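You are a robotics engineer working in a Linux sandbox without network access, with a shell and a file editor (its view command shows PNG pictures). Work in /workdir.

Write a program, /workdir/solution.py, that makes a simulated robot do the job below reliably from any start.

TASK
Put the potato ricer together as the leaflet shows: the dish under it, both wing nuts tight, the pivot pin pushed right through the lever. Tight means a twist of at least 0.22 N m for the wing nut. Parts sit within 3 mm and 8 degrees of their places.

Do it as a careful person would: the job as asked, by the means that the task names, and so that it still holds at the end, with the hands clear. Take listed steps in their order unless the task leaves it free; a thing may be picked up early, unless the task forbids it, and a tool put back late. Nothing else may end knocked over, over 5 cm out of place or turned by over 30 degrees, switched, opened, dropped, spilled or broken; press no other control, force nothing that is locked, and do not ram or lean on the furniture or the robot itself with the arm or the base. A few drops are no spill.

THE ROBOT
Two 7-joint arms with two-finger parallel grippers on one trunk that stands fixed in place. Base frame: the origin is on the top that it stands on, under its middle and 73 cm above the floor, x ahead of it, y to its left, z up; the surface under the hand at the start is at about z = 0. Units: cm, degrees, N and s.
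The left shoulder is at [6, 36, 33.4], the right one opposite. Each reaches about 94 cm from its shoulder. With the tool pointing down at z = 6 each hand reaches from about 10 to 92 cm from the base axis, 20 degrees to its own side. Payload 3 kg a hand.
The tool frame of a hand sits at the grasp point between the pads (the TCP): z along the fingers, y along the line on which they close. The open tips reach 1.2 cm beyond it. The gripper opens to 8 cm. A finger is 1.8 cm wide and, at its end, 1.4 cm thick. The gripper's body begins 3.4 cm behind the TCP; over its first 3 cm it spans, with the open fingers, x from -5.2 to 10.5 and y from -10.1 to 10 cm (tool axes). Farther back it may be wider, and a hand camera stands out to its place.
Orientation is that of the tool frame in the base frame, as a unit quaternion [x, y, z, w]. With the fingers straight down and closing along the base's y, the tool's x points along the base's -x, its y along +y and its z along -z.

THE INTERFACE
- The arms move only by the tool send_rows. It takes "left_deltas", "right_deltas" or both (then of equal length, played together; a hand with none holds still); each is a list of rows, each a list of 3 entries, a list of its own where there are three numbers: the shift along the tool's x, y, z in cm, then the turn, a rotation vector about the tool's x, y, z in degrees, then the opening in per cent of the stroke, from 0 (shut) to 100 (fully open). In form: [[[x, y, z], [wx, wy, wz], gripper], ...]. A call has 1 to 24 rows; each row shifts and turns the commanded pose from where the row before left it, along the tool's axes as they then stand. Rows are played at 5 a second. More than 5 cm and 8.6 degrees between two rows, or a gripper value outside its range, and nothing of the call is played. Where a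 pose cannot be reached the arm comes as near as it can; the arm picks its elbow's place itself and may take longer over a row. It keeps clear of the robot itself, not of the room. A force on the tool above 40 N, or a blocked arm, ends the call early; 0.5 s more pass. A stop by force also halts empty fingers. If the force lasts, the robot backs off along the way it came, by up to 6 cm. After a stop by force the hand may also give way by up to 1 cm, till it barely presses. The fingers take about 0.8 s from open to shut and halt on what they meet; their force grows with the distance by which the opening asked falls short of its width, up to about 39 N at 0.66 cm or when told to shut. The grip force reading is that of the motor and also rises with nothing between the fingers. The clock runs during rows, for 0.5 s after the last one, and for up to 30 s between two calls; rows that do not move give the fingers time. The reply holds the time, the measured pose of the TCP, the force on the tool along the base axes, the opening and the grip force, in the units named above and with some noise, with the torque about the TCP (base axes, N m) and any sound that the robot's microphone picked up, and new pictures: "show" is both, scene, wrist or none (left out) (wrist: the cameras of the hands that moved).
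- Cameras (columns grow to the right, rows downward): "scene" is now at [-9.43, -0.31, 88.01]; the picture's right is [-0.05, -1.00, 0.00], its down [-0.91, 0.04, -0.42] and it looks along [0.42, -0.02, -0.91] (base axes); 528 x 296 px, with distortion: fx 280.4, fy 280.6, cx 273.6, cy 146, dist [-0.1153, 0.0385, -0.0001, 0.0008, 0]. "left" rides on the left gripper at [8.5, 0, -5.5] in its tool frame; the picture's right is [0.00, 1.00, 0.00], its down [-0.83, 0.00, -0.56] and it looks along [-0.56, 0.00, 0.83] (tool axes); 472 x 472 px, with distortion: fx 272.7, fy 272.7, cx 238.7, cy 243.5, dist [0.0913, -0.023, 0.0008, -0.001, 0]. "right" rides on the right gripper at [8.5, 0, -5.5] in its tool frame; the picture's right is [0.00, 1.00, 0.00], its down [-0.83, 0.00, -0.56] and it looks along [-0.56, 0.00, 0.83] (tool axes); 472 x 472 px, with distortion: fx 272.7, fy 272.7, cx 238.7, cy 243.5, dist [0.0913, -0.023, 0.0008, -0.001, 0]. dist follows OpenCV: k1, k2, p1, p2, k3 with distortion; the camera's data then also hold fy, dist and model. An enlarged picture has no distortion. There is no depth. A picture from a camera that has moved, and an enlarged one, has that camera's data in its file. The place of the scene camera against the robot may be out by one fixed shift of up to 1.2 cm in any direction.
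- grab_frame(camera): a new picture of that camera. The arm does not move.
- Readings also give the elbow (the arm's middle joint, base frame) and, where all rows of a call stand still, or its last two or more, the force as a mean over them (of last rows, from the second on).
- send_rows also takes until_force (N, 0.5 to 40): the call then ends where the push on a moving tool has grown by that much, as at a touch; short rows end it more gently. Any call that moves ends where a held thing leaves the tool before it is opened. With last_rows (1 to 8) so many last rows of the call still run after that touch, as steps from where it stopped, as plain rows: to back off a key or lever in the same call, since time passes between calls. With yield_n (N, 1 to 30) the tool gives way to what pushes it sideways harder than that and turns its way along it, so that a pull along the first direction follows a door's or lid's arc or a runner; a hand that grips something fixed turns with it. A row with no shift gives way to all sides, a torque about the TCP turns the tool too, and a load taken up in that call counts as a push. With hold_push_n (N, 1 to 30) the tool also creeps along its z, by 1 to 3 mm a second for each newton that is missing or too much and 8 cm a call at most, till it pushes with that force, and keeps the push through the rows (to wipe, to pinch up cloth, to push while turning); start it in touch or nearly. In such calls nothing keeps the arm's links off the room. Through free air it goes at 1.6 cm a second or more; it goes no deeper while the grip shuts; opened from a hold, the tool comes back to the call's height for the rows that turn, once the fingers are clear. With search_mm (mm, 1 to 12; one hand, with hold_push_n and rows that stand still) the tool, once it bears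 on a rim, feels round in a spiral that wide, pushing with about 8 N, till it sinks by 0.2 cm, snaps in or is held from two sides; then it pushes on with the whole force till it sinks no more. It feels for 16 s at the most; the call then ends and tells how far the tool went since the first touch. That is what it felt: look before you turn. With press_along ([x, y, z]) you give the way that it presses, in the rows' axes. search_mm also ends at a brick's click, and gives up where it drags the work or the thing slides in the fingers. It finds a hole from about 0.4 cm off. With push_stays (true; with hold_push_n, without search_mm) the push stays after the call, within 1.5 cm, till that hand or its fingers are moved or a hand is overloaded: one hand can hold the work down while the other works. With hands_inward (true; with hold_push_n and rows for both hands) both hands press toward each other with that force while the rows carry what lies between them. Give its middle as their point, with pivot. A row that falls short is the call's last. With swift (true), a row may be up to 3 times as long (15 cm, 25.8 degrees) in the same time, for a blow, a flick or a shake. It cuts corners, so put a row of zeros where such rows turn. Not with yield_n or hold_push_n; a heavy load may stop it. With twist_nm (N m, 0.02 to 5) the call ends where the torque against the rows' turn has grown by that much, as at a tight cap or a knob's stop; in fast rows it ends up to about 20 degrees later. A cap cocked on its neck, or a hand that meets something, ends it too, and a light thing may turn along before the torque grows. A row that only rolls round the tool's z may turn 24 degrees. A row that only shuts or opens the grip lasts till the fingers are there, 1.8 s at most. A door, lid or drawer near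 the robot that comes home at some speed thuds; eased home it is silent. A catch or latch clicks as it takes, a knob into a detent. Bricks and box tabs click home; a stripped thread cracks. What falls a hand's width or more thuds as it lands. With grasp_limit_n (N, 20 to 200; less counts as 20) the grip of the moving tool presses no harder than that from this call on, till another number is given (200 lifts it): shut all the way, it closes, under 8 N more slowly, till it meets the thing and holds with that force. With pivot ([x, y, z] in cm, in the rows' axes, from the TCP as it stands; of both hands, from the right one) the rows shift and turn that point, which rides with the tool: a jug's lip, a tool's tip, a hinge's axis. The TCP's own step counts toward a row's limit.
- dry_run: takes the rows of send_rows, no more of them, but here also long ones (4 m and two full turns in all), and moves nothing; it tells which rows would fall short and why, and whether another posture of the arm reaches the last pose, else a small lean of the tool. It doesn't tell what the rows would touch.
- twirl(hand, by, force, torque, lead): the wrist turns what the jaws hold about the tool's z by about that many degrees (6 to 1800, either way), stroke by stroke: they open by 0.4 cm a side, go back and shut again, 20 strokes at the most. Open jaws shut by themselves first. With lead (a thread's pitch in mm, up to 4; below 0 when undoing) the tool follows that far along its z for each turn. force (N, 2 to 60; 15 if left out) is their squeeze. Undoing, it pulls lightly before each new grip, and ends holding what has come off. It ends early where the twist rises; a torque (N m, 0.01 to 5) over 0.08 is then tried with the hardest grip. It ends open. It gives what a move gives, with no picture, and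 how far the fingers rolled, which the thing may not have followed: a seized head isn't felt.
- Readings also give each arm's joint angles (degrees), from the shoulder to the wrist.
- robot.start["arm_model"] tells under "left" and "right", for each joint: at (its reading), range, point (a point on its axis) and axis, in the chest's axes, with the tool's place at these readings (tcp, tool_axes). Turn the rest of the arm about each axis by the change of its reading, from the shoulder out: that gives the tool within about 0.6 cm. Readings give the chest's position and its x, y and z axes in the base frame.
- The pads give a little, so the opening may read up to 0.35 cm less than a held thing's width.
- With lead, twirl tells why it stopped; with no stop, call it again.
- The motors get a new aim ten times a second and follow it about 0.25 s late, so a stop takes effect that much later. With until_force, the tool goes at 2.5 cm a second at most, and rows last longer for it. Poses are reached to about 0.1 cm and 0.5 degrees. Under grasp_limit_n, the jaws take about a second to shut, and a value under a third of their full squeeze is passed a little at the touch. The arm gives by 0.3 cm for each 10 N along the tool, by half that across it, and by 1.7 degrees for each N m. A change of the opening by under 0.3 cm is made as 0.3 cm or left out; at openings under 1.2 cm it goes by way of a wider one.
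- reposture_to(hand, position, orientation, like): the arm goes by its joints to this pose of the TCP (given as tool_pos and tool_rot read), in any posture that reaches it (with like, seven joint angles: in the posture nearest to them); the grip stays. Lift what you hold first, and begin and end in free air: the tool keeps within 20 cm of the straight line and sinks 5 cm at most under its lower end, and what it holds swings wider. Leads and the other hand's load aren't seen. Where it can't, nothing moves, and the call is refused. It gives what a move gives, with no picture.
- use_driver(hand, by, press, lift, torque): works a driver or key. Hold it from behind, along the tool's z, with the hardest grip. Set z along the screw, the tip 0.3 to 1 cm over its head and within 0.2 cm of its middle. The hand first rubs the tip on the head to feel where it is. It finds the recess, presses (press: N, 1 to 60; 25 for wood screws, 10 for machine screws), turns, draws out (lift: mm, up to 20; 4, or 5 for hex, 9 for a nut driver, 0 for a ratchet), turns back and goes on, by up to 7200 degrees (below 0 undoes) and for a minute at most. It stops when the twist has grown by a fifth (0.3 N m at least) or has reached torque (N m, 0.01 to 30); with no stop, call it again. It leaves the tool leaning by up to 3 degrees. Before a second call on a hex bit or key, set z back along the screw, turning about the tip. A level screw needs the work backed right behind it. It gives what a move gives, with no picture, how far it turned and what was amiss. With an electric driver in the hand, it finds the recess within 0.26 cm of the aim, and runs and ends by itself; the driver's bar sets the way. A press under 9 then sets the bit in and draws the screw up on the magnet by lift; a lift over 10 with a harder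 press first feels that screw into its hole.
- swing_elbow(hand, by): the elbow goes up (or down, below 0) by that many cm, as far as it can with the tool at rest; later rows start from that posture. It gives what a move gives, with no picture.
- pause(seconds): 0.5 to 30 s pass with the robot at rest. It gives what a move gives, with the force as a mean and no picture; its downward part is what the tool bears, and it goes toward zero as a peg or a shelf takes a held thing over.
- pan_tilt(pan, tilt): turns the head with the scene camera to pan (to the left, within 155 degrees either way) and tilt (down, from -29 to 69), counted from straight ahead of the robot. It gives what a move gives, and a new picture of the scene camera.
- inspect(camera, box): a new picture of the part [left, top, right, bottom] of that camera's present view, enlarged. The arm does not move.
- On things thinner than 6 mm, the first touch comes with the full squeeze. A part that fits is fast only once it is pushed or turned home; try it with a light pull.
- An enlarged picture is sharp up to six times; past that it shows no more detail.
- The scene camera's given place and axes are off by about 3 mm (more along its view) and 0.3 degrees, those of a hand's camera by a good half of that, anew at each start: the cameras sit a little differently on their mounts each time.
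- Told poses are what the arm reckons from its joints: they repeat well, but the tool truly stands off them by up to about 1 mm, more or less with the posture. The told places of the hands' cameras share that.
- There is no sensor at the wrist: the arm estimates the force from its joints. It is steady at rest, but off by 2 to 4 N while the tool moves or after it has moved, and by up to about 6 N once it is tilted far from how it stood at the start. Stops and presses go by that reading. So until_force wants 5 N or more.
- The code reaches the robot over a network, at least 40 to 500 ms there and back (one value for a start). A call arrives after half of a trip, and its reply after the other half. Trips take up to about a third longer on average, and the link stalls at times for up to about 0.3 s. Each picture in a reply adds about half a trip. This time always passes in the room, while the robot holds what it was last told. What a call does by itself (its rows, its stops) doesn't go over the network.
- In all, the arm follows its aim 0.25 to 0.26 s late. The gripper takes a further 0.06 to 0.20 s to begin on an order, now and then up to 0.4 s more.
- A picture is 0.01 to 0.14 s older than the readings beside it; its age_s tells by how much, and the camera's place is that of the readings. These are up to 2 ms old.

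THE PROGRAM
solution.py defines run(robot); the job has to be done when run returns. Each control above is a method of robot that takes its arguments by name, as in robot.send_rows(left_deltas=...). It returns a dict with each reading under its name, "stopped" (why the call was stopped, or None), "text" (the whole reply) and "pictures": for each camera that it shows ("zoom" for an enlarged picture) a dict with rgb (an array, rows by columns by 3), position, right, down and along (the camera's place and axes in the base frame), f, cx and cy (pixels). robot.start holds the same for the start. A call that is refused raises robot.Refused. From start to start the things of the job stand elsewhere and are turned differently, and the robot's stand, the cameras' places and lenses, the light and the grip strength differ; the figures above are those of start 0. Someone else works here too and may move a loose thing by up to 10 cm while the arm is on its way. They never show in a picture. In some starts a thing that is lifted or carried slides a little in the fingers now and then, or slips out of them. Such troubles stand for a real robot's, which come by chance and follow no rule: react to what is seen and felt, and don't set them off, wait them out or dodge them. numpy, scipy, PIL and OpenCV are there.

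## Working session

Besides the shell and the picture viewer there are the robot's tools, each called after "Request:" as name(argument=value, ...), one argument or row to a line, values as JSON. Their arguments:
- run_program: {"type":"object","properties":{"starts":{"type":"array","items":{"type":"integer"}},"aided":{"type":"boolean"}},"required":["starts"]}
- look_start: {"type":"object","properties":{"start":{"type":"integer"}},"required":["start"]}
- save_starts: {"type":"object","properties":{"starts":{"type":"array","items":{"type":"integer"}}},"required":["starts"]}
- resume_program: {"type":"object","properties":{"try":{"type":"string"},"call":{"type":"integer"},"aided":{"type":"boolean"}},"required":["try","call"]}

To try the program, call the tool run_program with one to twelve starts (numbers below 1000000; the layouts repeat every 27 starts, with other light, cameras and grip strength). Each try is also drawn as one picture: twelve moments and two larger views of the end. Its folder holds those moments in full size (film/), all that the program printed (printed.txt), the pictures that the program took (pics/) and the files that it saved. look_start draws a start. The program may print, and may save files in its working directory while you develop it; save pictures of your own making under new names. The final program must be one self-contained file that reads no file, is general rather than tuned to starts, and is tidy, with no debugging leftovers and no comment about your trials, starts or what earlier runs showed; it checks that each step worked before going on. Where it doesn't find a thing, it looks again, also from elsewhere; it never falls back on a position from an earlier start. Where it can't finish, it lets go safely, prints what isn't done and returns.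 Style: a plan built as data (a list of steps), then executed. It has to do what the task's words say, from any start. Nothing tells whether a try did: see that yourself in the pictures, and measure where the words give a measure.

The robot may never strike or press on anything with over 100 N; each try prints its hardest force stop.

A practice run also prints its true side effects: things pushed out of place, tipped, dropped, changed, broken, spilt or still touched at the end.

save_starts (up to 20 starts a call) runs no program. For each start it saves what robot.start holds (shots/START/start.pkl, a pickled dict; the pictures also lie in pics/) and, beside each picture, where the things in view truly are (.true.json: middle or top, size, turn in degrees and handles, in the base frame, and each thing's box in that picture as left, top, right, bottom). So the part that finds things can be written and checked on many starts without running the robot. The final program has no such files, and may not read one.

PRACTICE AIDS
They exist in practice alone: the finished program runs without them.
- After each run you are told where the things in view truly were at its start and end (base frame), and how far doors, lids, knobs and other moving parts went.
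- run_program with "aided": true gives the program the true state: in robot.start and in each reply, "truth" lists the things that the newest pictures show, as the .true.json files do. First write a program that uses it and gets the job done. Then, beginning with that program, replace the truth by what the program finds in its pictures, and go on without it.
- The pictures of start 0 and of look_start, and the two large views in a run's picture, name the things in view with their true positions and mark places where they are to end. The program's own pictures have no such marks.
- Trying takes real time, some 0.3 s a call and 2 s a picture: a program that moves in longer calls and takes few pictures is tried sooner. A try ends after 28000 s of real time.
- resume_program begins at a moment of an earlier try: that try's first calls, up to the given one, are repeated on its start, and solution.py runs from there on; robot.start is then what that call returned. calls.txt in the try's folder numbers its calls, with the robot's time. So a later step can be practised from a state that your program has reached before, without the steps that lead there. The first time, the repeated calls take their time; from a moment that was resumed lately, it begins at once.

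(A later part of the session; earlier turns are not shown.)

```bash
cd /workdir; cat dev/src/a_geometry* dev/src/b_models*
```

```text
"""Assemble the potato ricer. Lengths are in cm, angles in degrees, poses are 4 x 4 matrices."""
import contextlib
import copy
import functools
import itertools
from collections import namedtuple

import cv2
import numpy as np
from scipy.spatial import cKDTree
from scipy.spatial.transform import Rotation

X, Y, Z = np.eye(3)


class Trouble(Exception):
    """A step did not go as planned."""


class Slip(Trouble):
    """A part has left the fingers."""


class Refusal(Trouble):
    """The robot has refused a call."""


# ---------------------------------------------------------------- poses

def rotation(axis, degrees):
    """Rotation matrices about one axis, for an angle or an array of angles."""
    angle = np.radians(degrees)[..., None, None]
    cross = np.cross(np.eye(3), axis)
    return np.eye(3) + np.sin(angle) * cross + (1 - np.cos(angle)) * (cross @ cross)


def frame(position=(0, 0, 0), axes=np.eye(3)):
    pose = np.eye(4)
    pose[:3, :3], pose[:3, 3] = axes, position
    return pose


def shift(x=0.0, y=0.0, z=0.0):
    return frame((x, y, z))


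def turn(axis, degrees):
    return frame(axes=rotation(axis, degrees))


def flat(x, y, yaw=0.0, z=0.0):
    """An upright pose."""
    return frame((x, y, z), rotation(Z, yaw))


def twist(step):
    """The pose for a shift and a rotation vector."""
    return frame(step[:3], Rotation.from_rotvec(step[3:], degrees=True).as_matrix())


def untwist(pose):
    return np.r_[pose[:3, 3], Rotation.from_matrix(pose[:3, :3]).as_rotvec(degrees=True)]


def inverse(pose):
    return frame(-pose[:3, :3].T @ pose[:3, 3], pose[:3, :3].T)


def carry(pose, points):
    return points @ pose[:3, :3].T + pose[:3, 3]


def yaw_of(pose):
    return np.degrees(np.arctan2(pose[1, 0], pose[0, 0]))


def level(pose):
    """The upright pose on the table that lies under a pose."""
    return flat(pose[0, 3], pose[1, 3], yaw_of(pose))


def tilt_of(pose):
    return np.degrees(np.arccos(np.clip(pose[2, 2], -1, 1)))


def length(vectors):
    return np.linalg.norm(vectors, axis=-1)


def unit(vectors):
    return vectors / np.maximum(length(vectors), 1e-9)[..., None]


def apart(first, second):
    """Distance and angle between two poses."""
    step = untwist(inverse(first) @ second)
    return length(step[:3]), length(step[3:])


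def between(first, second, share):
    return first @ twist(untwist(inverse(first) @ second) * share)


def spaced(low, high, step):
    """The middles of equal pieces, each no longer than step."""
    count = max(1, int(np.ceil(abs(high - low) / step)))
    return low + (np.arange(count) + 0.5) * (high - low) / count


def grid(*ranges):
    return np.stack(np.meshgrid(*ranges, indexing="ij"), -1).reshape(-1, len(ranges))


def segment(start, end, step):
    """Points along a straight edge, each with the edge's direction."""
    start, end = np.asarray(start, float), np.asarray(end, float)
    size = max(length(end - start), 1e-9)
    points = start + spaced(0, size, step)[:, None] * (end - start) / size
    return np.hstack([points, np.broadcast_to((end - start) / size, points.shape)])


def circle(radius, height, step):
    angle = spaced(0, 2 * np.pi, min(step / radius, 0.5))
    cos, sin, zero = np.cos(angle), np.sin(angle), 0 * angle
    return np.stack([radius * cos, radius * sin, zero + height, -sin, cos, zero], -1)


def clip_rays(start, way, normals, limits):
    """The stretch of each ray start + t * way, t in 0..1, that lies behind all the planes."""
    rate = way @ normals.T
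    rate = np.where(np.abs(rate) < 1e-9, 1e-9, rate)
    cut = (limits - start @ normals.T) / rate
    return (np.where(rate < 0, cut, 0).max(-1).clip(0), np.where(rate > 0, cut, 1).min(-1).clip(None, 1))


# ---------------------------------------------------------------- shapes

class Prism:
    """A convex outline, counter-clockwise, drawn out along z."""

    def __init__(self, outline, bottom, top, paint, pose=np.eye(4)):
        self.corners = np.array(outline, float)
        self.bottom, self.top, self.paint, self.pose = bottom, top, paint, pose
        sides = unit(np.roll(self.corners, -1, 0) - self.corners)
        walls = np.c_[sides[:, 1], -sides[:, 0], 0 * sides[:, 0]]
        self.normals = np.vstack([walls, Z, -Z])
        self.limits = np.r_[(walls[:, :2] * self.corners).sum(1), top, -bottom]

    def edges(self, eye, step):
        found = []
        for (x, y), (u, v) in zip(self.corners, np.roll(self.corners, -1, 0)):
            found += [segment((x, y, z), (u, v, z), step) for z in (self.bottom, self.top)]
            found.append(segment((x, y, self.bottom), (x, y, self.top), step))
        return np.vstack(found)

    def hit(self, start, way, grow):
        first, last = clip_rays(start, way, self.normals, self.limits + grow)
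        return first <= last

    def skin(self, step):
        low, high = self.corners.min(0), self.corners.max(0)
        cap = grid(spaced(low[0], high[0], step), spaced(low[1], high[1], step), [self.top])
        rim = self.edges(None, step)[:, :3]
        rim = rim[rim[:, 2] == self.top]
        walls = [rim - Z * drop for drop in spaced(0, self.top - self.bottom, step)]
        return np.vstack([cap[self.hit(cap, 0 * cap, 0.01)], rim] + walls)


class Tube:
    """A cylinder about z, hollow if it has an inner radius, widening by flare for each cm up."""

    def __init__(self, inner, outer, bottom, top, paint, pose=np.eye(4), flare=0.0):
        self.inner, self.outer, self.bottom, self.top = inner, outer, bottom, top
        self.paint, self.pose, self.flare = paint, pose, flare

    def widening(self, z):
        return self.flare * (z - self.bottom)

    def edges(self, eye, step):
        found = [circle(radius + self.widening(z), z, step)
                 for radius in {self.inner, self.outer} - {0} for z in (self.bottom, self.top)]
        share = (self.outer + self.widening(eye[2])) / max(length(eye[:2]), 1e-6)
        for side in (-1, 1) if abs(share) < 1 else ():
            angle = np.arctan2(eye[1], eye[0]) + side * np.arccos(share)
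            ray = np.array([np.cos(angle), np.sin(angle), 0])
            ends = [ray * (self.outer + self.widening(z)) + Z * z for z in (self.bottom, self.top)]
            found.append(segment(*ends, step))
        return np.vstack(found)

    def hit(self, start, way, grow):
        first, last = clip_rays(start, way, np.array([Z, -Z]), np.array([self.top, -self.bottom]) + grow)
        nearest = -(start * way)[:, :2].sum(1) / np.maximum((way[:, :2] ** 2).sum(1), 1e-9)
        points = start + np.array([first, last, np.clip(nearest, first, last)])[..., None] * way
        radius = length(points[..., :2]) - self.widening(points[..., 2])
        return ((first <= last) & (radius.min(0) <= self.outer + grow)
                & (radius.max(0) >= (self.inner - grow if self.inner else 0)))

    def skin(self, step):
        rings = [(self.outer + self.widening(z), z) for z in spaced(self.bottom, self.top, step)]
        rings += [(radius + self.widening(self.top), self.top) for radius in spaced(self.inner, self.outer, step)]
        return np.vstack([circle(radius, z, step)[:, :3] for radius, z in rings])


def block(xs, ys, zs, paint=None, pose=np.eye(4)):
    return Prism([(xs[0], ys[0]), (xs[1], ys[0]), (xs[1], ys[1]), (xs[0], ys[1])], *zs, paint, pose)


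def octagon(width, bottom, top, paint, pose=np.eye(4)):
    angle = np.radians(22.5 + 45 * np.arange(8))
    return Prism(np.c_[np.cos(angle), np.sin(angle)] * width / 2 / np.cos(angle[0]), bottom, top, paint, pose)


def touches(shapes, start, way, grow):
    """Which of the rays start + t * way, t in 0..1, meet one of the shapes, grown by grow."""
    met = np.zeros(len(start), bool)
    for shape in shapes:
        met |= shape.hit(carry(inverse(shape.pose), start), way @ shape.pose[:3, :3], grow)
    return met


class Model:
    """The shapes of a part in its own frame, and the rims of its holes as (radius, pose)."""

    def __init__(self, shapes, holes=(), symmetry=1):
        self.shapes, self.holes, self.symmetry = shapes, holes, symmetry
        skins = [carry(shape.pose, shape.skin(0.7)) for shape in shapes]
        self.cloud = np.vstack(skins)
        self.paints = np.repeat([shape.paint for shape in shapes], [len(skin) for skin in skins])
        self.low, self.high = self.cloud.min(0), self.cloud.max(0)
        self.middle = (self.low + self.high) / 2
        self.radius = length(self.cloud[:, :2]).max()
        around = grid(*[spaced(-self.radius - 2, self.radius + 2, max(0.7, self.radius / 8))] * 2, [0])
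        gaps = cKDTree(self.cloud * (1, 1, 0)).query(around)[0]
        self.surroundings = around[(gaps > 1.2) & (gaps < 2.2)]

    def moved(self, pose, symmetry=1):
        """The same part, described in another frame."""
        shapes = [copy.copy(shape) for shape in self.shapes]
        for shape in shapes:
            shape.pose = pose @ shape.pose
        return Model(shapes, [(radius, pose @ rim) for radius, rim in self.holes], symmetry)

    def edges(self, eye, step):
        """Points and directions of the edges that can be seen from eye."""
        found = [(pose, circle(radius, 0, step), ()) for radius, pose in self.holes]
        found += [(shape.pose, shape.edges(carry(inverse(shape.pose), eye), step),
                   [other for other in self.shapes if other is not shape]) for shape in self.shapes]
        points, directions = [], []
        for pose, edge, others in found:
            where = carry(pose, edge[:, :3])
            bare = ~touches(others, where, 0 * where, 0.015)
            points.append(where[bare])
            directions.append(edge[bare, 3:] @ pose[:3, :3].T)
        points, directions = np.vstack(points), np.vstack(directions)
        seen = ~touches(self.shapes, points, eye - points, -0.02)
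        return points[seen], directions[seen]


def joined(models, symmetry=1):
    return Model([shape for model in models for shape in model.shapes],
                 [hole for model in models for hole in model.holes], symmetry)


# ---------------------------------------------------------------- the kit

POST = 7.0
SHOULDER_HEIGHT = 15.8
STUD_HEIGHT = 18.4
POSTS = [shift(-POST), shift(POST)]
ALONG_X = turn(Y, 90)
PIVOT = shift(0, 5.1, 3.7)
LEVER_EYE = shift(0, 9.05, 0.9)
WING = [(0.62, 1), (0.9, 0), (1.8, 0.75), (1.8, 1.7), (1.55, 2), (1.15, 2)]

MODELS = {
    "stand": Model(
        [block((-9.42, 9.42), (-5.67, 5.67), (0.08, 1.42), "red"), Tube(4.2, 4.55, 1.42, 1.8, "red")]
        + [Tube(0, 0.6, 1.42, SHOULDER_HEIGHT, "grey", post) for post in POSTS]
        + [Tube(0, 0.37, SHOULDER_HEIGHT, STUD_HEIGHT - 0.1, "grey", post) for post in POSTS], symmetry=2),
    "post": Model([Tube(0, 0.6, 10, SHOULDER_HEIGHT, "grey"),
                   Tube(0, 0.37, SHOULDER_HEIGHT, STUD_HEIGHT - 0.1, "grey")],
                  [(0.29, shift(z=STUD_HEIGHT))], symmetry=0),
    "dish": Model([Tube(3.6, 3.85, 0, 4.3, "blue", flare=0.267), Tube(0, 3.8, 0, 0.5, "blue")],
                  [(3.53, shift(z=0.5))], symmetry=0),
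    "spacer": Model([Tube(0.68, 1.17, 0, 5.5, "black")], symmetry=0),
    "cradle": Model(
        [Tube(4.1, 4.77, 0, 0.97, "red"), Tube(3.42, 4.2, 0, 0.3, "red")]
        + [Tube(0.68, 1.38, 0, 0.97, "red", post) for post in POSTS]
        + [block(xs, (-0.98, 0.98), (0, 0.97), "red") for xs in ((-6, -4.6), (4.6, 6))], symmetry=2),
    "sieve": Model([Tube(3.72, 3.99, 0, 1.97, "grey"), Tube(0, 3.9, 0, 0.3, "holes")], symmetry=0),
    "barrel": Model([Tube(3.37, 3.63, 0, 5.97, "grey")], symmetry=0),
    "plunger": Model([Tube(0, 3.27, 0, 1, "grey"), Tube(0, 0.6, 1, 10.7, "grey"),
                      Tube(0, 0.38, 10.7, 10.9, "grey")], symmetry=0),
    "bridge": Model(
        [block((-8.5, 8.5), (-1.29, 1.29), (0, 1), "red"), block((-1.17, 1.17), (-5.7, 6.4), (0, 1), "red"),
         block((-1.17, 1.17), (-5.7, -4.5), (1, 2.8), "red"), block((-1.17, 1.17), (4.2, 6.4), (1, 2.8), "red"),
         block((-1.17, 1.17), (6.07, 6.4), (2.8, 3.6), "red"),
         Tube(0.45, 1.1, 0.45, 1.17, "red", PIVOT @ ALONG_X), Tube(0, 1.1, -1.45, -0.45, "red", PIVOT @ ALONG_X)]
        + [block(xs, (-5.7, -4.5), (2.8, 4.1), "red") for xs in ((-1.17, -0.45), (0.45, 1.17))],
        [(0.68, shift(z=1))] + [(0.46, post @ shift(z=1)) for post in POSTS]),
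    "nut": Model([Tube(0.43, 0.92, 0, 1, "grey")]
                 + [Prism(WING, -0.24, 0.24, "grey", turn(Z, yaw) @ turn(X, 90)) for yaw in (0, 180)], symmetry=2),
    "lever": Model([block((-1.2, 1.2), (-9.85, -3.3), (0, 1.8), "black"),
                    block((-0.4, 0.4), (-3.3, 8.5), (0, 1.8), "grey"),
                    Tube(0.45, 0.9, -0.4, 0.4, "grey", LEVER_EYE @ ALONG_X)]),
    "pin": Model([octagon(2, 0, 2.2, "brass", shift(z=1) @ ALONG_X),
                  Tube(0, 0.385, -2.3, 0, "grey", shift(z=1) @ ALONG_X)]),
    "leaflet": Model([block((-21, 21), (0, 30.5), (0, 0.3), "print", turn(X, 60))]),
}
MODELS["posts"] = joined([MODELS["post"].moved(post) for post in POSTS], symmetry=2)

# The turn that brings a part that is the same either way up on to itself.
FLIPS = {"spacer": shift(z=5.5) @ turn(X, 180), "barrel": shift(z=5.97) @ turn(X, 180),
         "lever": shift(z=1.8) @ turn(Y, 180)}

# How a part may lie after a fall: its turn from upright, and its symmetry about the vertical then.
TIPPED = {"spacer": [(turn(Y, 90), 2)], "barrel": [(turn(Y, 90), 2)], "plunger": [(turn(Y, 105.4), 1)],
          "pin": [(turn(Y, 90), 8)], "lever": [(turn(Y, 90), 1)],
          "nut": [(turn(X, 90) @ turn(Z, roll), 1) for roll in (0, -22, 22)]}

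# Where the fingers close on a part: how much the grip is disliked, the turn about z, the point after that turn, the
# lean about x, the width that the fingers meet along y, and their opening before.
GRIPS = {
    "dish": [(0, 0, (0, 4.72, 3.7), -14, 0.45, 2.5)],
    "spacer": [(0, 0, (0, 0, 5.1), 0, 2.32, 4.2)],
    "cradle": [(abs(yaw) / 8, yaw, (0, 4.1, 1.3), 0, 1.2, 3.2) for yaw in (0, -25, 25, -50, 50)],
    "sieve": [(0, 0, (0, 3.85, 2.1), 0, 0.33, 2.0)],
    "barrel": [(0, 0, (0, 3.5, 5.4), 0, 0.35, 2.0), (20, 0, (0, 0, 5.4), 0, 7.26, 8.0)],
    "plunger": [(0, 0, (0, 0, 10), 0, 1.15, 3.4), (10, 0, (0, 0, 7.5), 0, 1.15, 3.4)],
    "bridge": [(0, 90, (-2.8, 0, 1.35), 0, 2.32, 4.2), (2, 90, (2.7, 0, 1.75), 0, 2.32, 4.2),
               (12, 90, (-5.1, 0, 2.6), 0, 2.32, 4.2)]
              + [(cost, 0, (side * x, 0, 1.35), 0, 2.58, 4.4)
                 for cost, x in ((4, 2.9), (7, 4.6), (20, 7.3)) for side in (-1, 1)],
    "nut": [(0, 0, (0, 0, 1.35), 0, 1.8, 4.4), (8, 90, (0, 0, 1.35), 0, 3.6, 5.4)],
    "lever": [(0, 90, (0.3, 0, 1.5), 0, 0.78, 3.0), (8, 90, (-4.6, 0, 1.5), 0, 2.4, 4.4),
              (16, 90, (5, 0, 1.5), 0, 0.78, 3.0)] + [(20, 90, (-5.5, 0, 0.9), lean, 1.8, 4.0) for lean in (-90, 90)],
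    "pin": [(0, 0, (1.3, 0, 1.35), 0, 2.0, 4.0), (10, 90, (0, 0.1, 1.35), 0, 4.6, 6.4)],
}


@functools.lru_cache(None)
def attitudes(name, model):
    """The ways in which a part can rest on the table, upright first: its pose and its model in a level frame."""
    found = [(np.eye(4), model)]
    for pose, symmetry in TIPPED.get(name, []):
        points = carry(pose, model.edges(1e3 * pose[0, :3], 0.1)[0])
        low, high = points.min(0), points.max(0)
        pose = shift(*-(low + high)[:2] / 2, -low[2]) @ pose
        found.append((pose, model.moved(pose, symmetry)))
    return found
```

```bash
cd /workdir; cat dev/src/c_arm.py dev/src/d_space.py
```

```text
# ---------------------------------------------------------------- the arms' geometry

SIDES = ("left", "right")
MIRROR = {"left": np.array([1.0, -1.0, 1.0]), "right": np.ones(3)}
SHOULDER = np.array([6.0, -36.0, 33.4])
UPPER_ARM = np.array([8.25, 0, 31.6])
FOREARM = np.array([-8.25, 0, 38.4])
WRIST = np.array([-8.8, 0, 20.7])
JOINT_LOW = np.array([-164, -99, -164, 6, -164, -33, -209.0])
JOINT_HIGH = np.array([164, 99, 164, 174, 164, 179, 119.0])
FULL_OPENING = 8.0
DOWN = turn(Y, 180)
MOUNT = frame((8.5, 0, -5.5), np.array([[0, 1, 0], [-0.8268, 0, -0.5625], [-0.5625, 0, 0.8268]]).T)

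# Balls that cover each link, as (x, y, z, radius) in the link's frame.
LINK_BALLS = [np.array(balls, float) for balls in (
    [(0, 0, -19, 6.5), (0, -1.5, -11, 6.5), (0, 1.5, -11, 6.5), (0, -6.5, -1, 6.7), (0, 6.5, -1, 6.7)],
    [(0, -3, 8, 7), (0, 3, 8, 7), (0, 0, 17, 6.5)],
    [(-5, -2, -7, 7), (-5, 2, -7, 7), (0, -5.5, 0, 6.5), (0, 5.5, 0, 6.5)],
    [(-6, -2, 5, 7), (-6, 2, 5, 7), (-8.25, 0, 14, 6.5)],
    [(0, -2, -17, 6.5), (0, 2, -17, 6.5), (0, -6, -9, 5.5), (0, 6, -9, 5.5), (0, -7, 0, 5.5), (0, 7, 0, 5.5)],
    [(0, 0, 0, 6), (-8.8, 0, -2, 6), (-8.8, 0, 5, 5.5)],
    [(0, -6, -7, 5.5), (0, 6, -7, 5.5), (0, 0, -7, 6), (8.5, 0, -7, 3), (0, -3.5, -1, 4), (0, 3.5, -1, 4)])]
BALL_RADII = np.vstack(LINK_BALLS)[:, 3]
COLUMN, LIMB, FOREARM_BALLS = slice(0, 8), slice(8, -6), slice(15, -6)
HAND_BOXES = [((-2.1, 2.1), (-10.2, 10.2), (-5, -3.4)), ((-3.2, 3.2), (-10.3, 10.3), (-10.5, -5)),
              ((-5.3, 0), (-1.8, 1.8), (-8, -4.3)), ((7.6, 10.9), (-1.5, 1.5), (-8.2, -4.7)),
              ((3, 8.5), (-1.2, 1.2), (-10, -6.3)), ((-4.5, 4.5), (-4.5, 4.5), (-17, -10.5)),
              ((-2.5, 2.5), (-10, 10), (-15.7, -11.3))]
FINGER_BOXES = [(0.95, 1.45, (-0.7, 1.2)), (1.05, 2.0, (-1.5, -0.7)), (1.1, 2.7, (-3.4, -1.5))]

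# Balls that the robot keeps its arms out of: round the head, and round the feet of the arms.
KEEP_OUT = np.array([(-10, 0, 88, 12), (6, -36, 10, 10.5), (6, 36, 10, 10.5)])

# The mast of the head, facing ahead, and the feet of the arms.
FIXTURES = Model(
    [Tube(0, 4.8, 0, 3.2, None), Tube(0, 3.7, 3.2, 8.6, None), block((-10.5, 7.3), (-2.5, 2.5), (8.6, 10.8)),
     block((-1.6, 1.6), (-1.6, 1.6), (0, 55), pose=shift(-0.3, 0, 10.6) @ turn(Y, -9))]
    + [shape for y in (-36, 36) for shape in (
        Tube(0, 7, 0, 12, None, shift(6, y)), block((-9.5, 11), (y - 9.9, y + 9.9), (0, 2.5)),
        block((-9, 7), (y - 7.5, y + 7.5), (2.5, 9)))])


def finger_boxes(opening):
    return [((-half, half), sorted((side * opening / 2, side * (opening / 2 + thick))), zs)
            for side in (-1, 1) for half, thick, zs in FINGER_BOXES]


def link_frames(joints):
    """Origins and axes of the seven links of a right arm; the last is the tool frame."""
    axes = list(itertools.accumulate(
        (rotation(axis, joints[..., index]) for index, axis in enumerate((Z, Y, Z, Y, Z, Y, Z))), np.matmul))
    elbow = SHOULDER + axes[2] @ UPPER_ARM
    wrist = elbow + axes[3] @ FOREARM
    shoulder = np.broadcast_to(SHOULDER, elbow.shape)
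    return [shoulder, shoulder, elbow, elbow, wrist, wrist, wrist + axes[5] @ WRIST], axes


def mirrored(side, pose):
    signs = np.r_[MIRROR[side], 1]
    return pose * signs * signs[:, None]


def tool_pose(side, joints):
    origins, axes = link_frames(joints)
    return mirrored(side, frame(origins[-1], axes[-1]))


def ball_centres(side, joints):
    return MIRROR[side] * np.concatenate(
        [origin[..., None, :] + balls[:, :3] @ np.swapaxes(axes, -1, -2)
         for origin, axes, balls in zip(*link_frames(joints), LINK_BALLS)], -2)


def joint_margin(joints):
    return np.minimum(joints - JOINT_LOW, JOINT_HIGH - joints).min(-1)


def postures(side, pose, rolls=np.arange(-207.0, 119, 3)):
    """All the postures that reach a pose, sampled over the angle of the last joint."""
    pose = mirrored(side, pose)
    hand = pose[:3, :3] @ rotation(Z, -rolls)
    span = np.einsum("nij,ni->nj", hand, SHOULDER - pose[:3, 3] + hand @ WRIST)
    upper, fore = length(UPPER_ARM), length(FOREARM)
    cosine = (length(span) ** 2 - upper ** 2 - fore ** 2) / (2 * upper * fore)
    bend = np.degrees(np.arccos(cosine.clip(-1, 1)) + np.arctan2(UPPER_ARM[0], UPPER_ARM[2])
                      - np.arctan2(FOREARM[0], FOREARM[2]))
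    back = -(FOREARM + UPPER_ARM @ rotation(Y, bend))
    sine = -span[:, 1] / back[:, 0]
    possible = (np.abs(cosine) < 1) & (np.abs(sine) <= 1)
    found = []
    for flip, lean in itertools.product((1, -1), repeat=2):
        cos = flip * np.sqrt(1 - sine.clip(-1, 1) ** 2)
        spin = np.degrees(np.arctan2(sine, cos))
        pitch = np.degrees(np.arctan2(back[:, 0] * cos, back[:, 2]) - np.arctan2(span[:, 0], span[:, 2]))
        pitch = (pitch + 90) % 360 - 90
        arm = hand @ rotation(Y, -pitch) @ rotation(Z, -spin) @ rotation(Y, -bend)
        first = np.degrees([np.arctan2(lean * arm[:, 1, 2], lean * arm[:, 0, 2]),
                            lean * np.arccos(arm[:, 2, 2].clip(-1, 1)),
                            np.arctan2(lean * arm[:, 2, 1], -lean * arm[:, 2, 0])])
        found.append(np.c_[first.T, bend, spin, pitch, rolls][possible])
    found = np.vstack(found)
    return found[joint_margin(found) > 0]


# ---------------------------------------------------------------- room to move

REST = np.array([0.3, -71.5, -13.2, 132.7, -6, 132.5, 20.4])
HAND_MARGIN = 0.35
ARM_MARGIN = 1.5
ROUTE_MARGIN = 3.0
JOINT_MARGIN = 7.0
WALL_BEHIND_LEAFLET = 18.0
CLEAR_HEIGHT = 25.0

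Way = namedtuple("Way", "cost side poses posture")


def cheapest(options):
    return min(filter(None, options), key=lambda option: option.cost, default=None)


class Thing:
    """A part of the kit, and where it was last seen or put."""

    def __init__(self, name, pose, model=None):
        self.name, self.model, self.pose = name, model or MODELS[name], pose
        self.fitted = self.lost = False

    def at(self, pose):
        return Thing(self.name, pose, self.model)

    def attitudes(self):
        return attitudes(self.name, self.model)

    def cloud(self):
        return carry(self.pose, self.model.cloud)

    def alike(self, pose):
        """The poses in which the part is placed just as it is in this one."""
        return [pose @ turn(Z, yaw) for yaw in range(0, 360, 360 // (self.model.symmetry or 18))]

    def nearest(self, pose, to):
        """Of the poses that are like this one, the one nearest to another."""
        yaw = yaw_of(inverse(pose) @ to)
        period = 360 / (self.model.symmetry or 3600)
        return pose @ turn(Z, period * round(yaw / period))


class Room:
    """What is known of the table and of the arms."""

    def __init__(self):
        self.things = []
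        self.clutter = self.unusable = np.zeros((0, 3))
        self.joints = {}
        self.mishaps = []

    def named(self, name):
        return [thing for thing in self.things if thing.name == name]

    @property
    def stand(self):
        return self.named("stand")[0]

    @property
    def leaflet(self):
        return self.named("leaflet")[0]

    def put(self, thing, pose):
        """Note where a part is, with all that is fitted to it; what was taken for clutter there was the part itself."""
        if thing.name == "stand":
            pose = thing.nearest(pose, thing.pose)
            for each in self.fitted():
                each.pose = pose @ inverse(thing.pose) @ each.pose
        thing.pose, thing.lost = pose, False
        self.clutter = self.clutter[cKDTree(thing.cloud()[:, :2]).query(self.clutter[:, :2])[0] > 2.2]

    def fitted(self):
        return [thing for thing in self.things if thing.fitted]

    def assembly(self):
        """The stand and all that is fitted to it, as one thing."""
        stand = self.stand
        parts = [each.model.moved(inverse(stand.pose) @ each.pose) for each in self.fitted()]
        return Thing("stand", stand.pose, joined([stand.model] + parts)) if parts else stand

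    def loose(self):
        return [thing for thing in self.things if thing.name in GRIPS and not thing.fitted]

    def present(self, *but):
        return [thing for thing in self.things if not thing.lost and thing not in but]

    def wall_gap(self, points):
        """The wall is taken to stand close behind the leaflet."""
        if not self.named("leaflet"):
            return np.full(points.shape[:-1], np.inf)
        return WALL_BEHIND_LEAFLET - carry(inverse(self.leaflet.pose), points)[..., 1]

    def screens(self, eye):
        """Balls that cover what of the arms may hide something from a camera."""
        balls = np.vstack([np.c_[ball_centres(side, self.joints[side]), BALL_RADII] for side in SIDES])
        return balls[length(balls[:, :3] - eye) > balls[:, 3] + 12]


def other(side):
    return SIDES[1 - SIDES.index(side)]


def ball_gap(centres, radii, others, other_radii):
    return (length(centres[..., :, None, :] - others[..., None, :, :]) - radii[:, None] - other_radii).min((-1, -2))


def corners(boxes):
    return np.array([corner for box in boxes for corner in itertools.product(*box)])


def tip_height(pose, opening):
    return carry(pose, corners(finger_boxes(opening)))[:, 2].min()


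def box_gap(boxes, points):
    """Distance from each point to the nearest of some axis-parallel boxes."""
    boxes = np.array(boxes)
    return length(np.maximum(boxes[..., 0] - points[:, None], points[:, None] - boxes[..., 1]).clip(0)).min(1)


class Space:
    """The room that one arm has while the other one rests, or stays where it is."""

    def __init__(self, room, side, skip=(), other_rests=True):
        self.room, self.side = room, side
        self.points = np.vstack([room.clutter, FIXTURES.cloud] + [thing.cloud() for thing in room.present(*skip)])
        self.tree = cKDTree(self.points)
        joints = REST if other_rests else room.joints[other(side)]
        self.balls = np.vstack([KEEP_OUT, np.c_[ball_centres(other(side), joints), BALL_RADII]])

    def point_gap(self, points):
        """Distance of points from the table, the wall and the things."""
        things = self.tree.query(points, distance_upper_bound=16)[0]
        return np.minimum(things, np.minimum(points[..., 2], self.room.wall_gap(points)))

    def hand_gap(self, pose, opening):
        boxes = HAND_BOXES + finger_boxes(opening)
        body = carry(pose, corners(HAND_BOXES))
        near = self.points[self.tree.query_ball_point(carry(pose, -6 * Z), 19)]
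        robot = box_gap(boxes, carry(inverse(pose), self.balls[:, :3])) - self.balls[:, 3]
        return min(box_gap(boxes, carry(inverse(pose), near)).min(initial=5), robot.min() - 0.5,
                   body[:, 2].min(), self.room.wall_gap(body).min(), 5 if tip_height(pose, opening) > 0 else 0)

    def arm_gap(self, joints, whole=False):
        """Room left in each posture for the arm, or for the whole of arm and hand."""
        centres = ball_centres(self.side, joints)
        free, far = (slice(8, None), slice(15, None)) if whole else (LIMB, FOREARM_BALLS)
        room = (self.point_gap(centres[..., free, :]) - BALL_RADII[free]).min(-1)
        robot = ball_gap(centres[..., free, :], BALL_RADII[free], self.balls[:, :3], self.balls[:, 3])
        own = ball_gap(centres[..., far, :], BALL_RADII[far], centres[..., COLUMN, :], BALL_RADII[COLUMN])
        return np.minimum(room, np.minimum(robot, own + ARM_MARGIN))

    def own_hand_gap(self, pose, joints):
        """Room between the hand and its own arm's column, in each posture."""
        column = carry(inverse(pose), ball_centres(self.side, joints)[:, COLUMN].reshape(-1, 3))
        return (box_gap(HAND_BOXES, column).reshape(len(joints), -1) - BALL_RADII[COLUMN]).min(1)

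    def follow(self, poses, opening):
        """The best way to go through tool poses in straight lines, or None."""
        chain, margin, hand = [], np.inf, np.inf
        for pose in poses[::-1]:
            hand = min(hand, self.hand_gap(pose, opening))
            if hand < HAND_MARGIN:
                return None
        for pose in poses:
            found = postures(self.side, pose)
            found = found[joint_margin(found) > JOINT_MARGIN]
            if not len(found):
                return None
            if chain:
                jumps = length(chain[-1][:, None] - found)
                found = found[jumps.argmin(1)]
                size, angle = apart(poses[len(chain) - 1], pose)
                margin = np.where(jumps.min(1) < 20 + 5 * size + 1.5 * angle, margin, 0)
            chain.append(found)
            margin = np.minimum(margin, joint_margin(found))
        elbow = link_frames(chain[0])[0][2][:, 2]
        cost = (np.clip(30 - margin, 0, None) ** 2 / 25 + np.clip(52 - elbow, 0, None) / 2
                + np.abs(chain[0][:, [0, 2, 4]]).sum(1) / 30 + 4 * np.clip(1.5 - hand, 0, None) ** 2)
        cost += np.abs(chain[0] - self.room.joints[self.side]).max(1) / 30 + self.bad_luck(poses[-1])
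        order = [index for index in np.argsort(cost) if margin[index] > JOINT_MARGIN]
        keep = order[:8] + order[8::1 + len(order) // 16]
        if not keep:
            return None
        gap = np.min([np.minimum(self.arm_gap(found[keep]), self.own_hand_gap(pose, found[keep]))
                      for pose, found in zip(poses, chain)], 0)
        cost = np.where(gap > ARM_MARGIN, cost[keep] + np.clip(6 - gap, 0, None) ** 2 / 2, np.inf)
        return Way(cost.min(), self.side, poses, chain[0][keep[cost.argmin()]]) if np.isfinite(cost.min()) else None

    def bad_luck(self, pose):
        """An extra cost for a pose like one in which this hand has failed before."""
        return 20 * sum(side == self.side and np.less(apart(pose, failed), (3.5, 25)).all()
                        for side, failed in self.room.mishaps)

    def from_above(self, ends, hover, opening):
        """The best way down to one of some tool poses, by way of a pose that much higher; or None."""
        ways = []
        for end in ends:
            poses = [shift(z=hover) @ end, end]
            way = self.follow(poses, opening)
            if way:
                higher = shift(z=max(hover + 3, CLEAR_HEIGHT - end[2, 3])) @ end
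                ways += [way._replace(cost=way.cost + 5), self.follow([higher] + poses, opening)]
        return cheapest(ways)

    def sweep_gap(self, joints, load):
        """Room left in each posture for the arm, the hand and the points of what it holds; a low hand has less."""
        origins, axes = link_frames(joints)
        gaps = [self.arm_gap(joints, whole=True), ROUTE_MARGIN + (origins[-1][:, 2] - CLEAR_HEIGHT + 3) / 4]
        if len(load):
            held = (origins[-1][:, None] + load * MIRROR[self.side] @ np.swapaxes(axes[-1], 1, 2)) * MIRROR[self.side]
            column, none = ball_centres(self.side, joints)[:, COLUMN], np.zeros(len(load))
            gaps += [self.point_gap(held).min(1), ball_gap(held, none, column, BALL_RADII[COLUMN]),
                     ball_gap(held, none, self.balls[:, :3], self.balls[:, 3])]
        return np.min(gaps, 0)

    def leg_is_clear(self, start, end, load, gaining=False):
        """Whether the joints can go straight from start to end, the tool staying near its own straight line.
        A tight spot may only be left, or come to unless the leg has to gain room."""
        travel = np.abs(end - start).max()
        share = np.linspace(0, 1, 3 + int(travel / 4))
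        joints = start + share[:, None] * (end - start)
        tool = link_frames(joints)[0][-1]
        straying = length(tool - tool[0] - share[:, None] * (tool[-1] - tool[0])).max()
        if straying > 16 or tool[:, 2].min() < min(tool[0, 2], tool[-1, 2]) - (0.6 if len(load) else 3.5):
            return False
        gap = self.sweep_gap(joints, load)
        wanted = np.minimum(gap[0] + share * travel / 15, np.inf if gaining else gap[-1] + (1 - share) * travel / 15)
        return bool((gap >= np.minimum(ROUTE_MARGIN, wanted - 0.3)).all())

    def waypoints(self, start, end):
        """Postures to try on the way between two others: first likely ones, then any."""
        found = [REST]
        for share, rise, pull in itertools.product((0, 0.5, 1), (10, 20), (0, 0.6)):
            joints = start + share * (end - start)
            pose = tool_pose(self.side, joints)
            out = (pose[:3, 3] - SHOULDER * MIRROR[self.side]) * (1, 1, 0)
            options = postures(self.side, frame(unit(out) * (45 - length(out)) * pull + rise * Z) @ pose)
            found += sorted(options, key=lambda each: length(each - joints))[:1]
        chance = np.random.default_rng(len(self.room.mishaps))
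        found += [chance.normal(middle, 30) for _ in range(250) for middle in (start, end, REST)]
        return [start] + [joints.clip(JOINT_LOW + JOINT_MARGIN, JOINT_HIGH - JOINT_MARGIN) for joints in found]

    def grow(self, tree, target, load):
        """Extend the nearest of some paths toward a posture, as far as there is room: the new path."""
        path = tree[length(np.array([each[-1] for each in tree]) - target).argmin()]
        for joints in np.linspace(path[-1], target, 2 + int(np.abs(target - path[-1]).max() / 20))[1:]:
            if not self.leg_is_clear(path[-1], joints, load, gaining=True):
                break
            path = path + [joints]
            tree.append(path)
        return path

    def route(self, start, end, load):
        """The postures by way of which the arm gets from start to end."""
        if self.leg_is_clear(start, end, load):
            return [end]
        trees = [[start]], [[end]]
        for target, (first, second) in itertools.product(self.waypoints(start, end), (trees[::-1], trees)):
            there = self.grow(first, target, load)
            back = self.grow(second, there[-1], load)
            if np.allclose(there[-1], back[-1]):
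                path, route = (there + back[-2::-1])[::1 if first is trees[0] else -1], []
                while len(path) > 1:
                    reachable = (index for index in range(len(path) - 1, 1, -1)
                                 if self.leg_is_clear(path[0], path[index], load))
                    path = path[next(reachable, 1):]
                    route.append(path[0])
                return route
        raise Trouble(f"no free way for the {self.side} arm")
```

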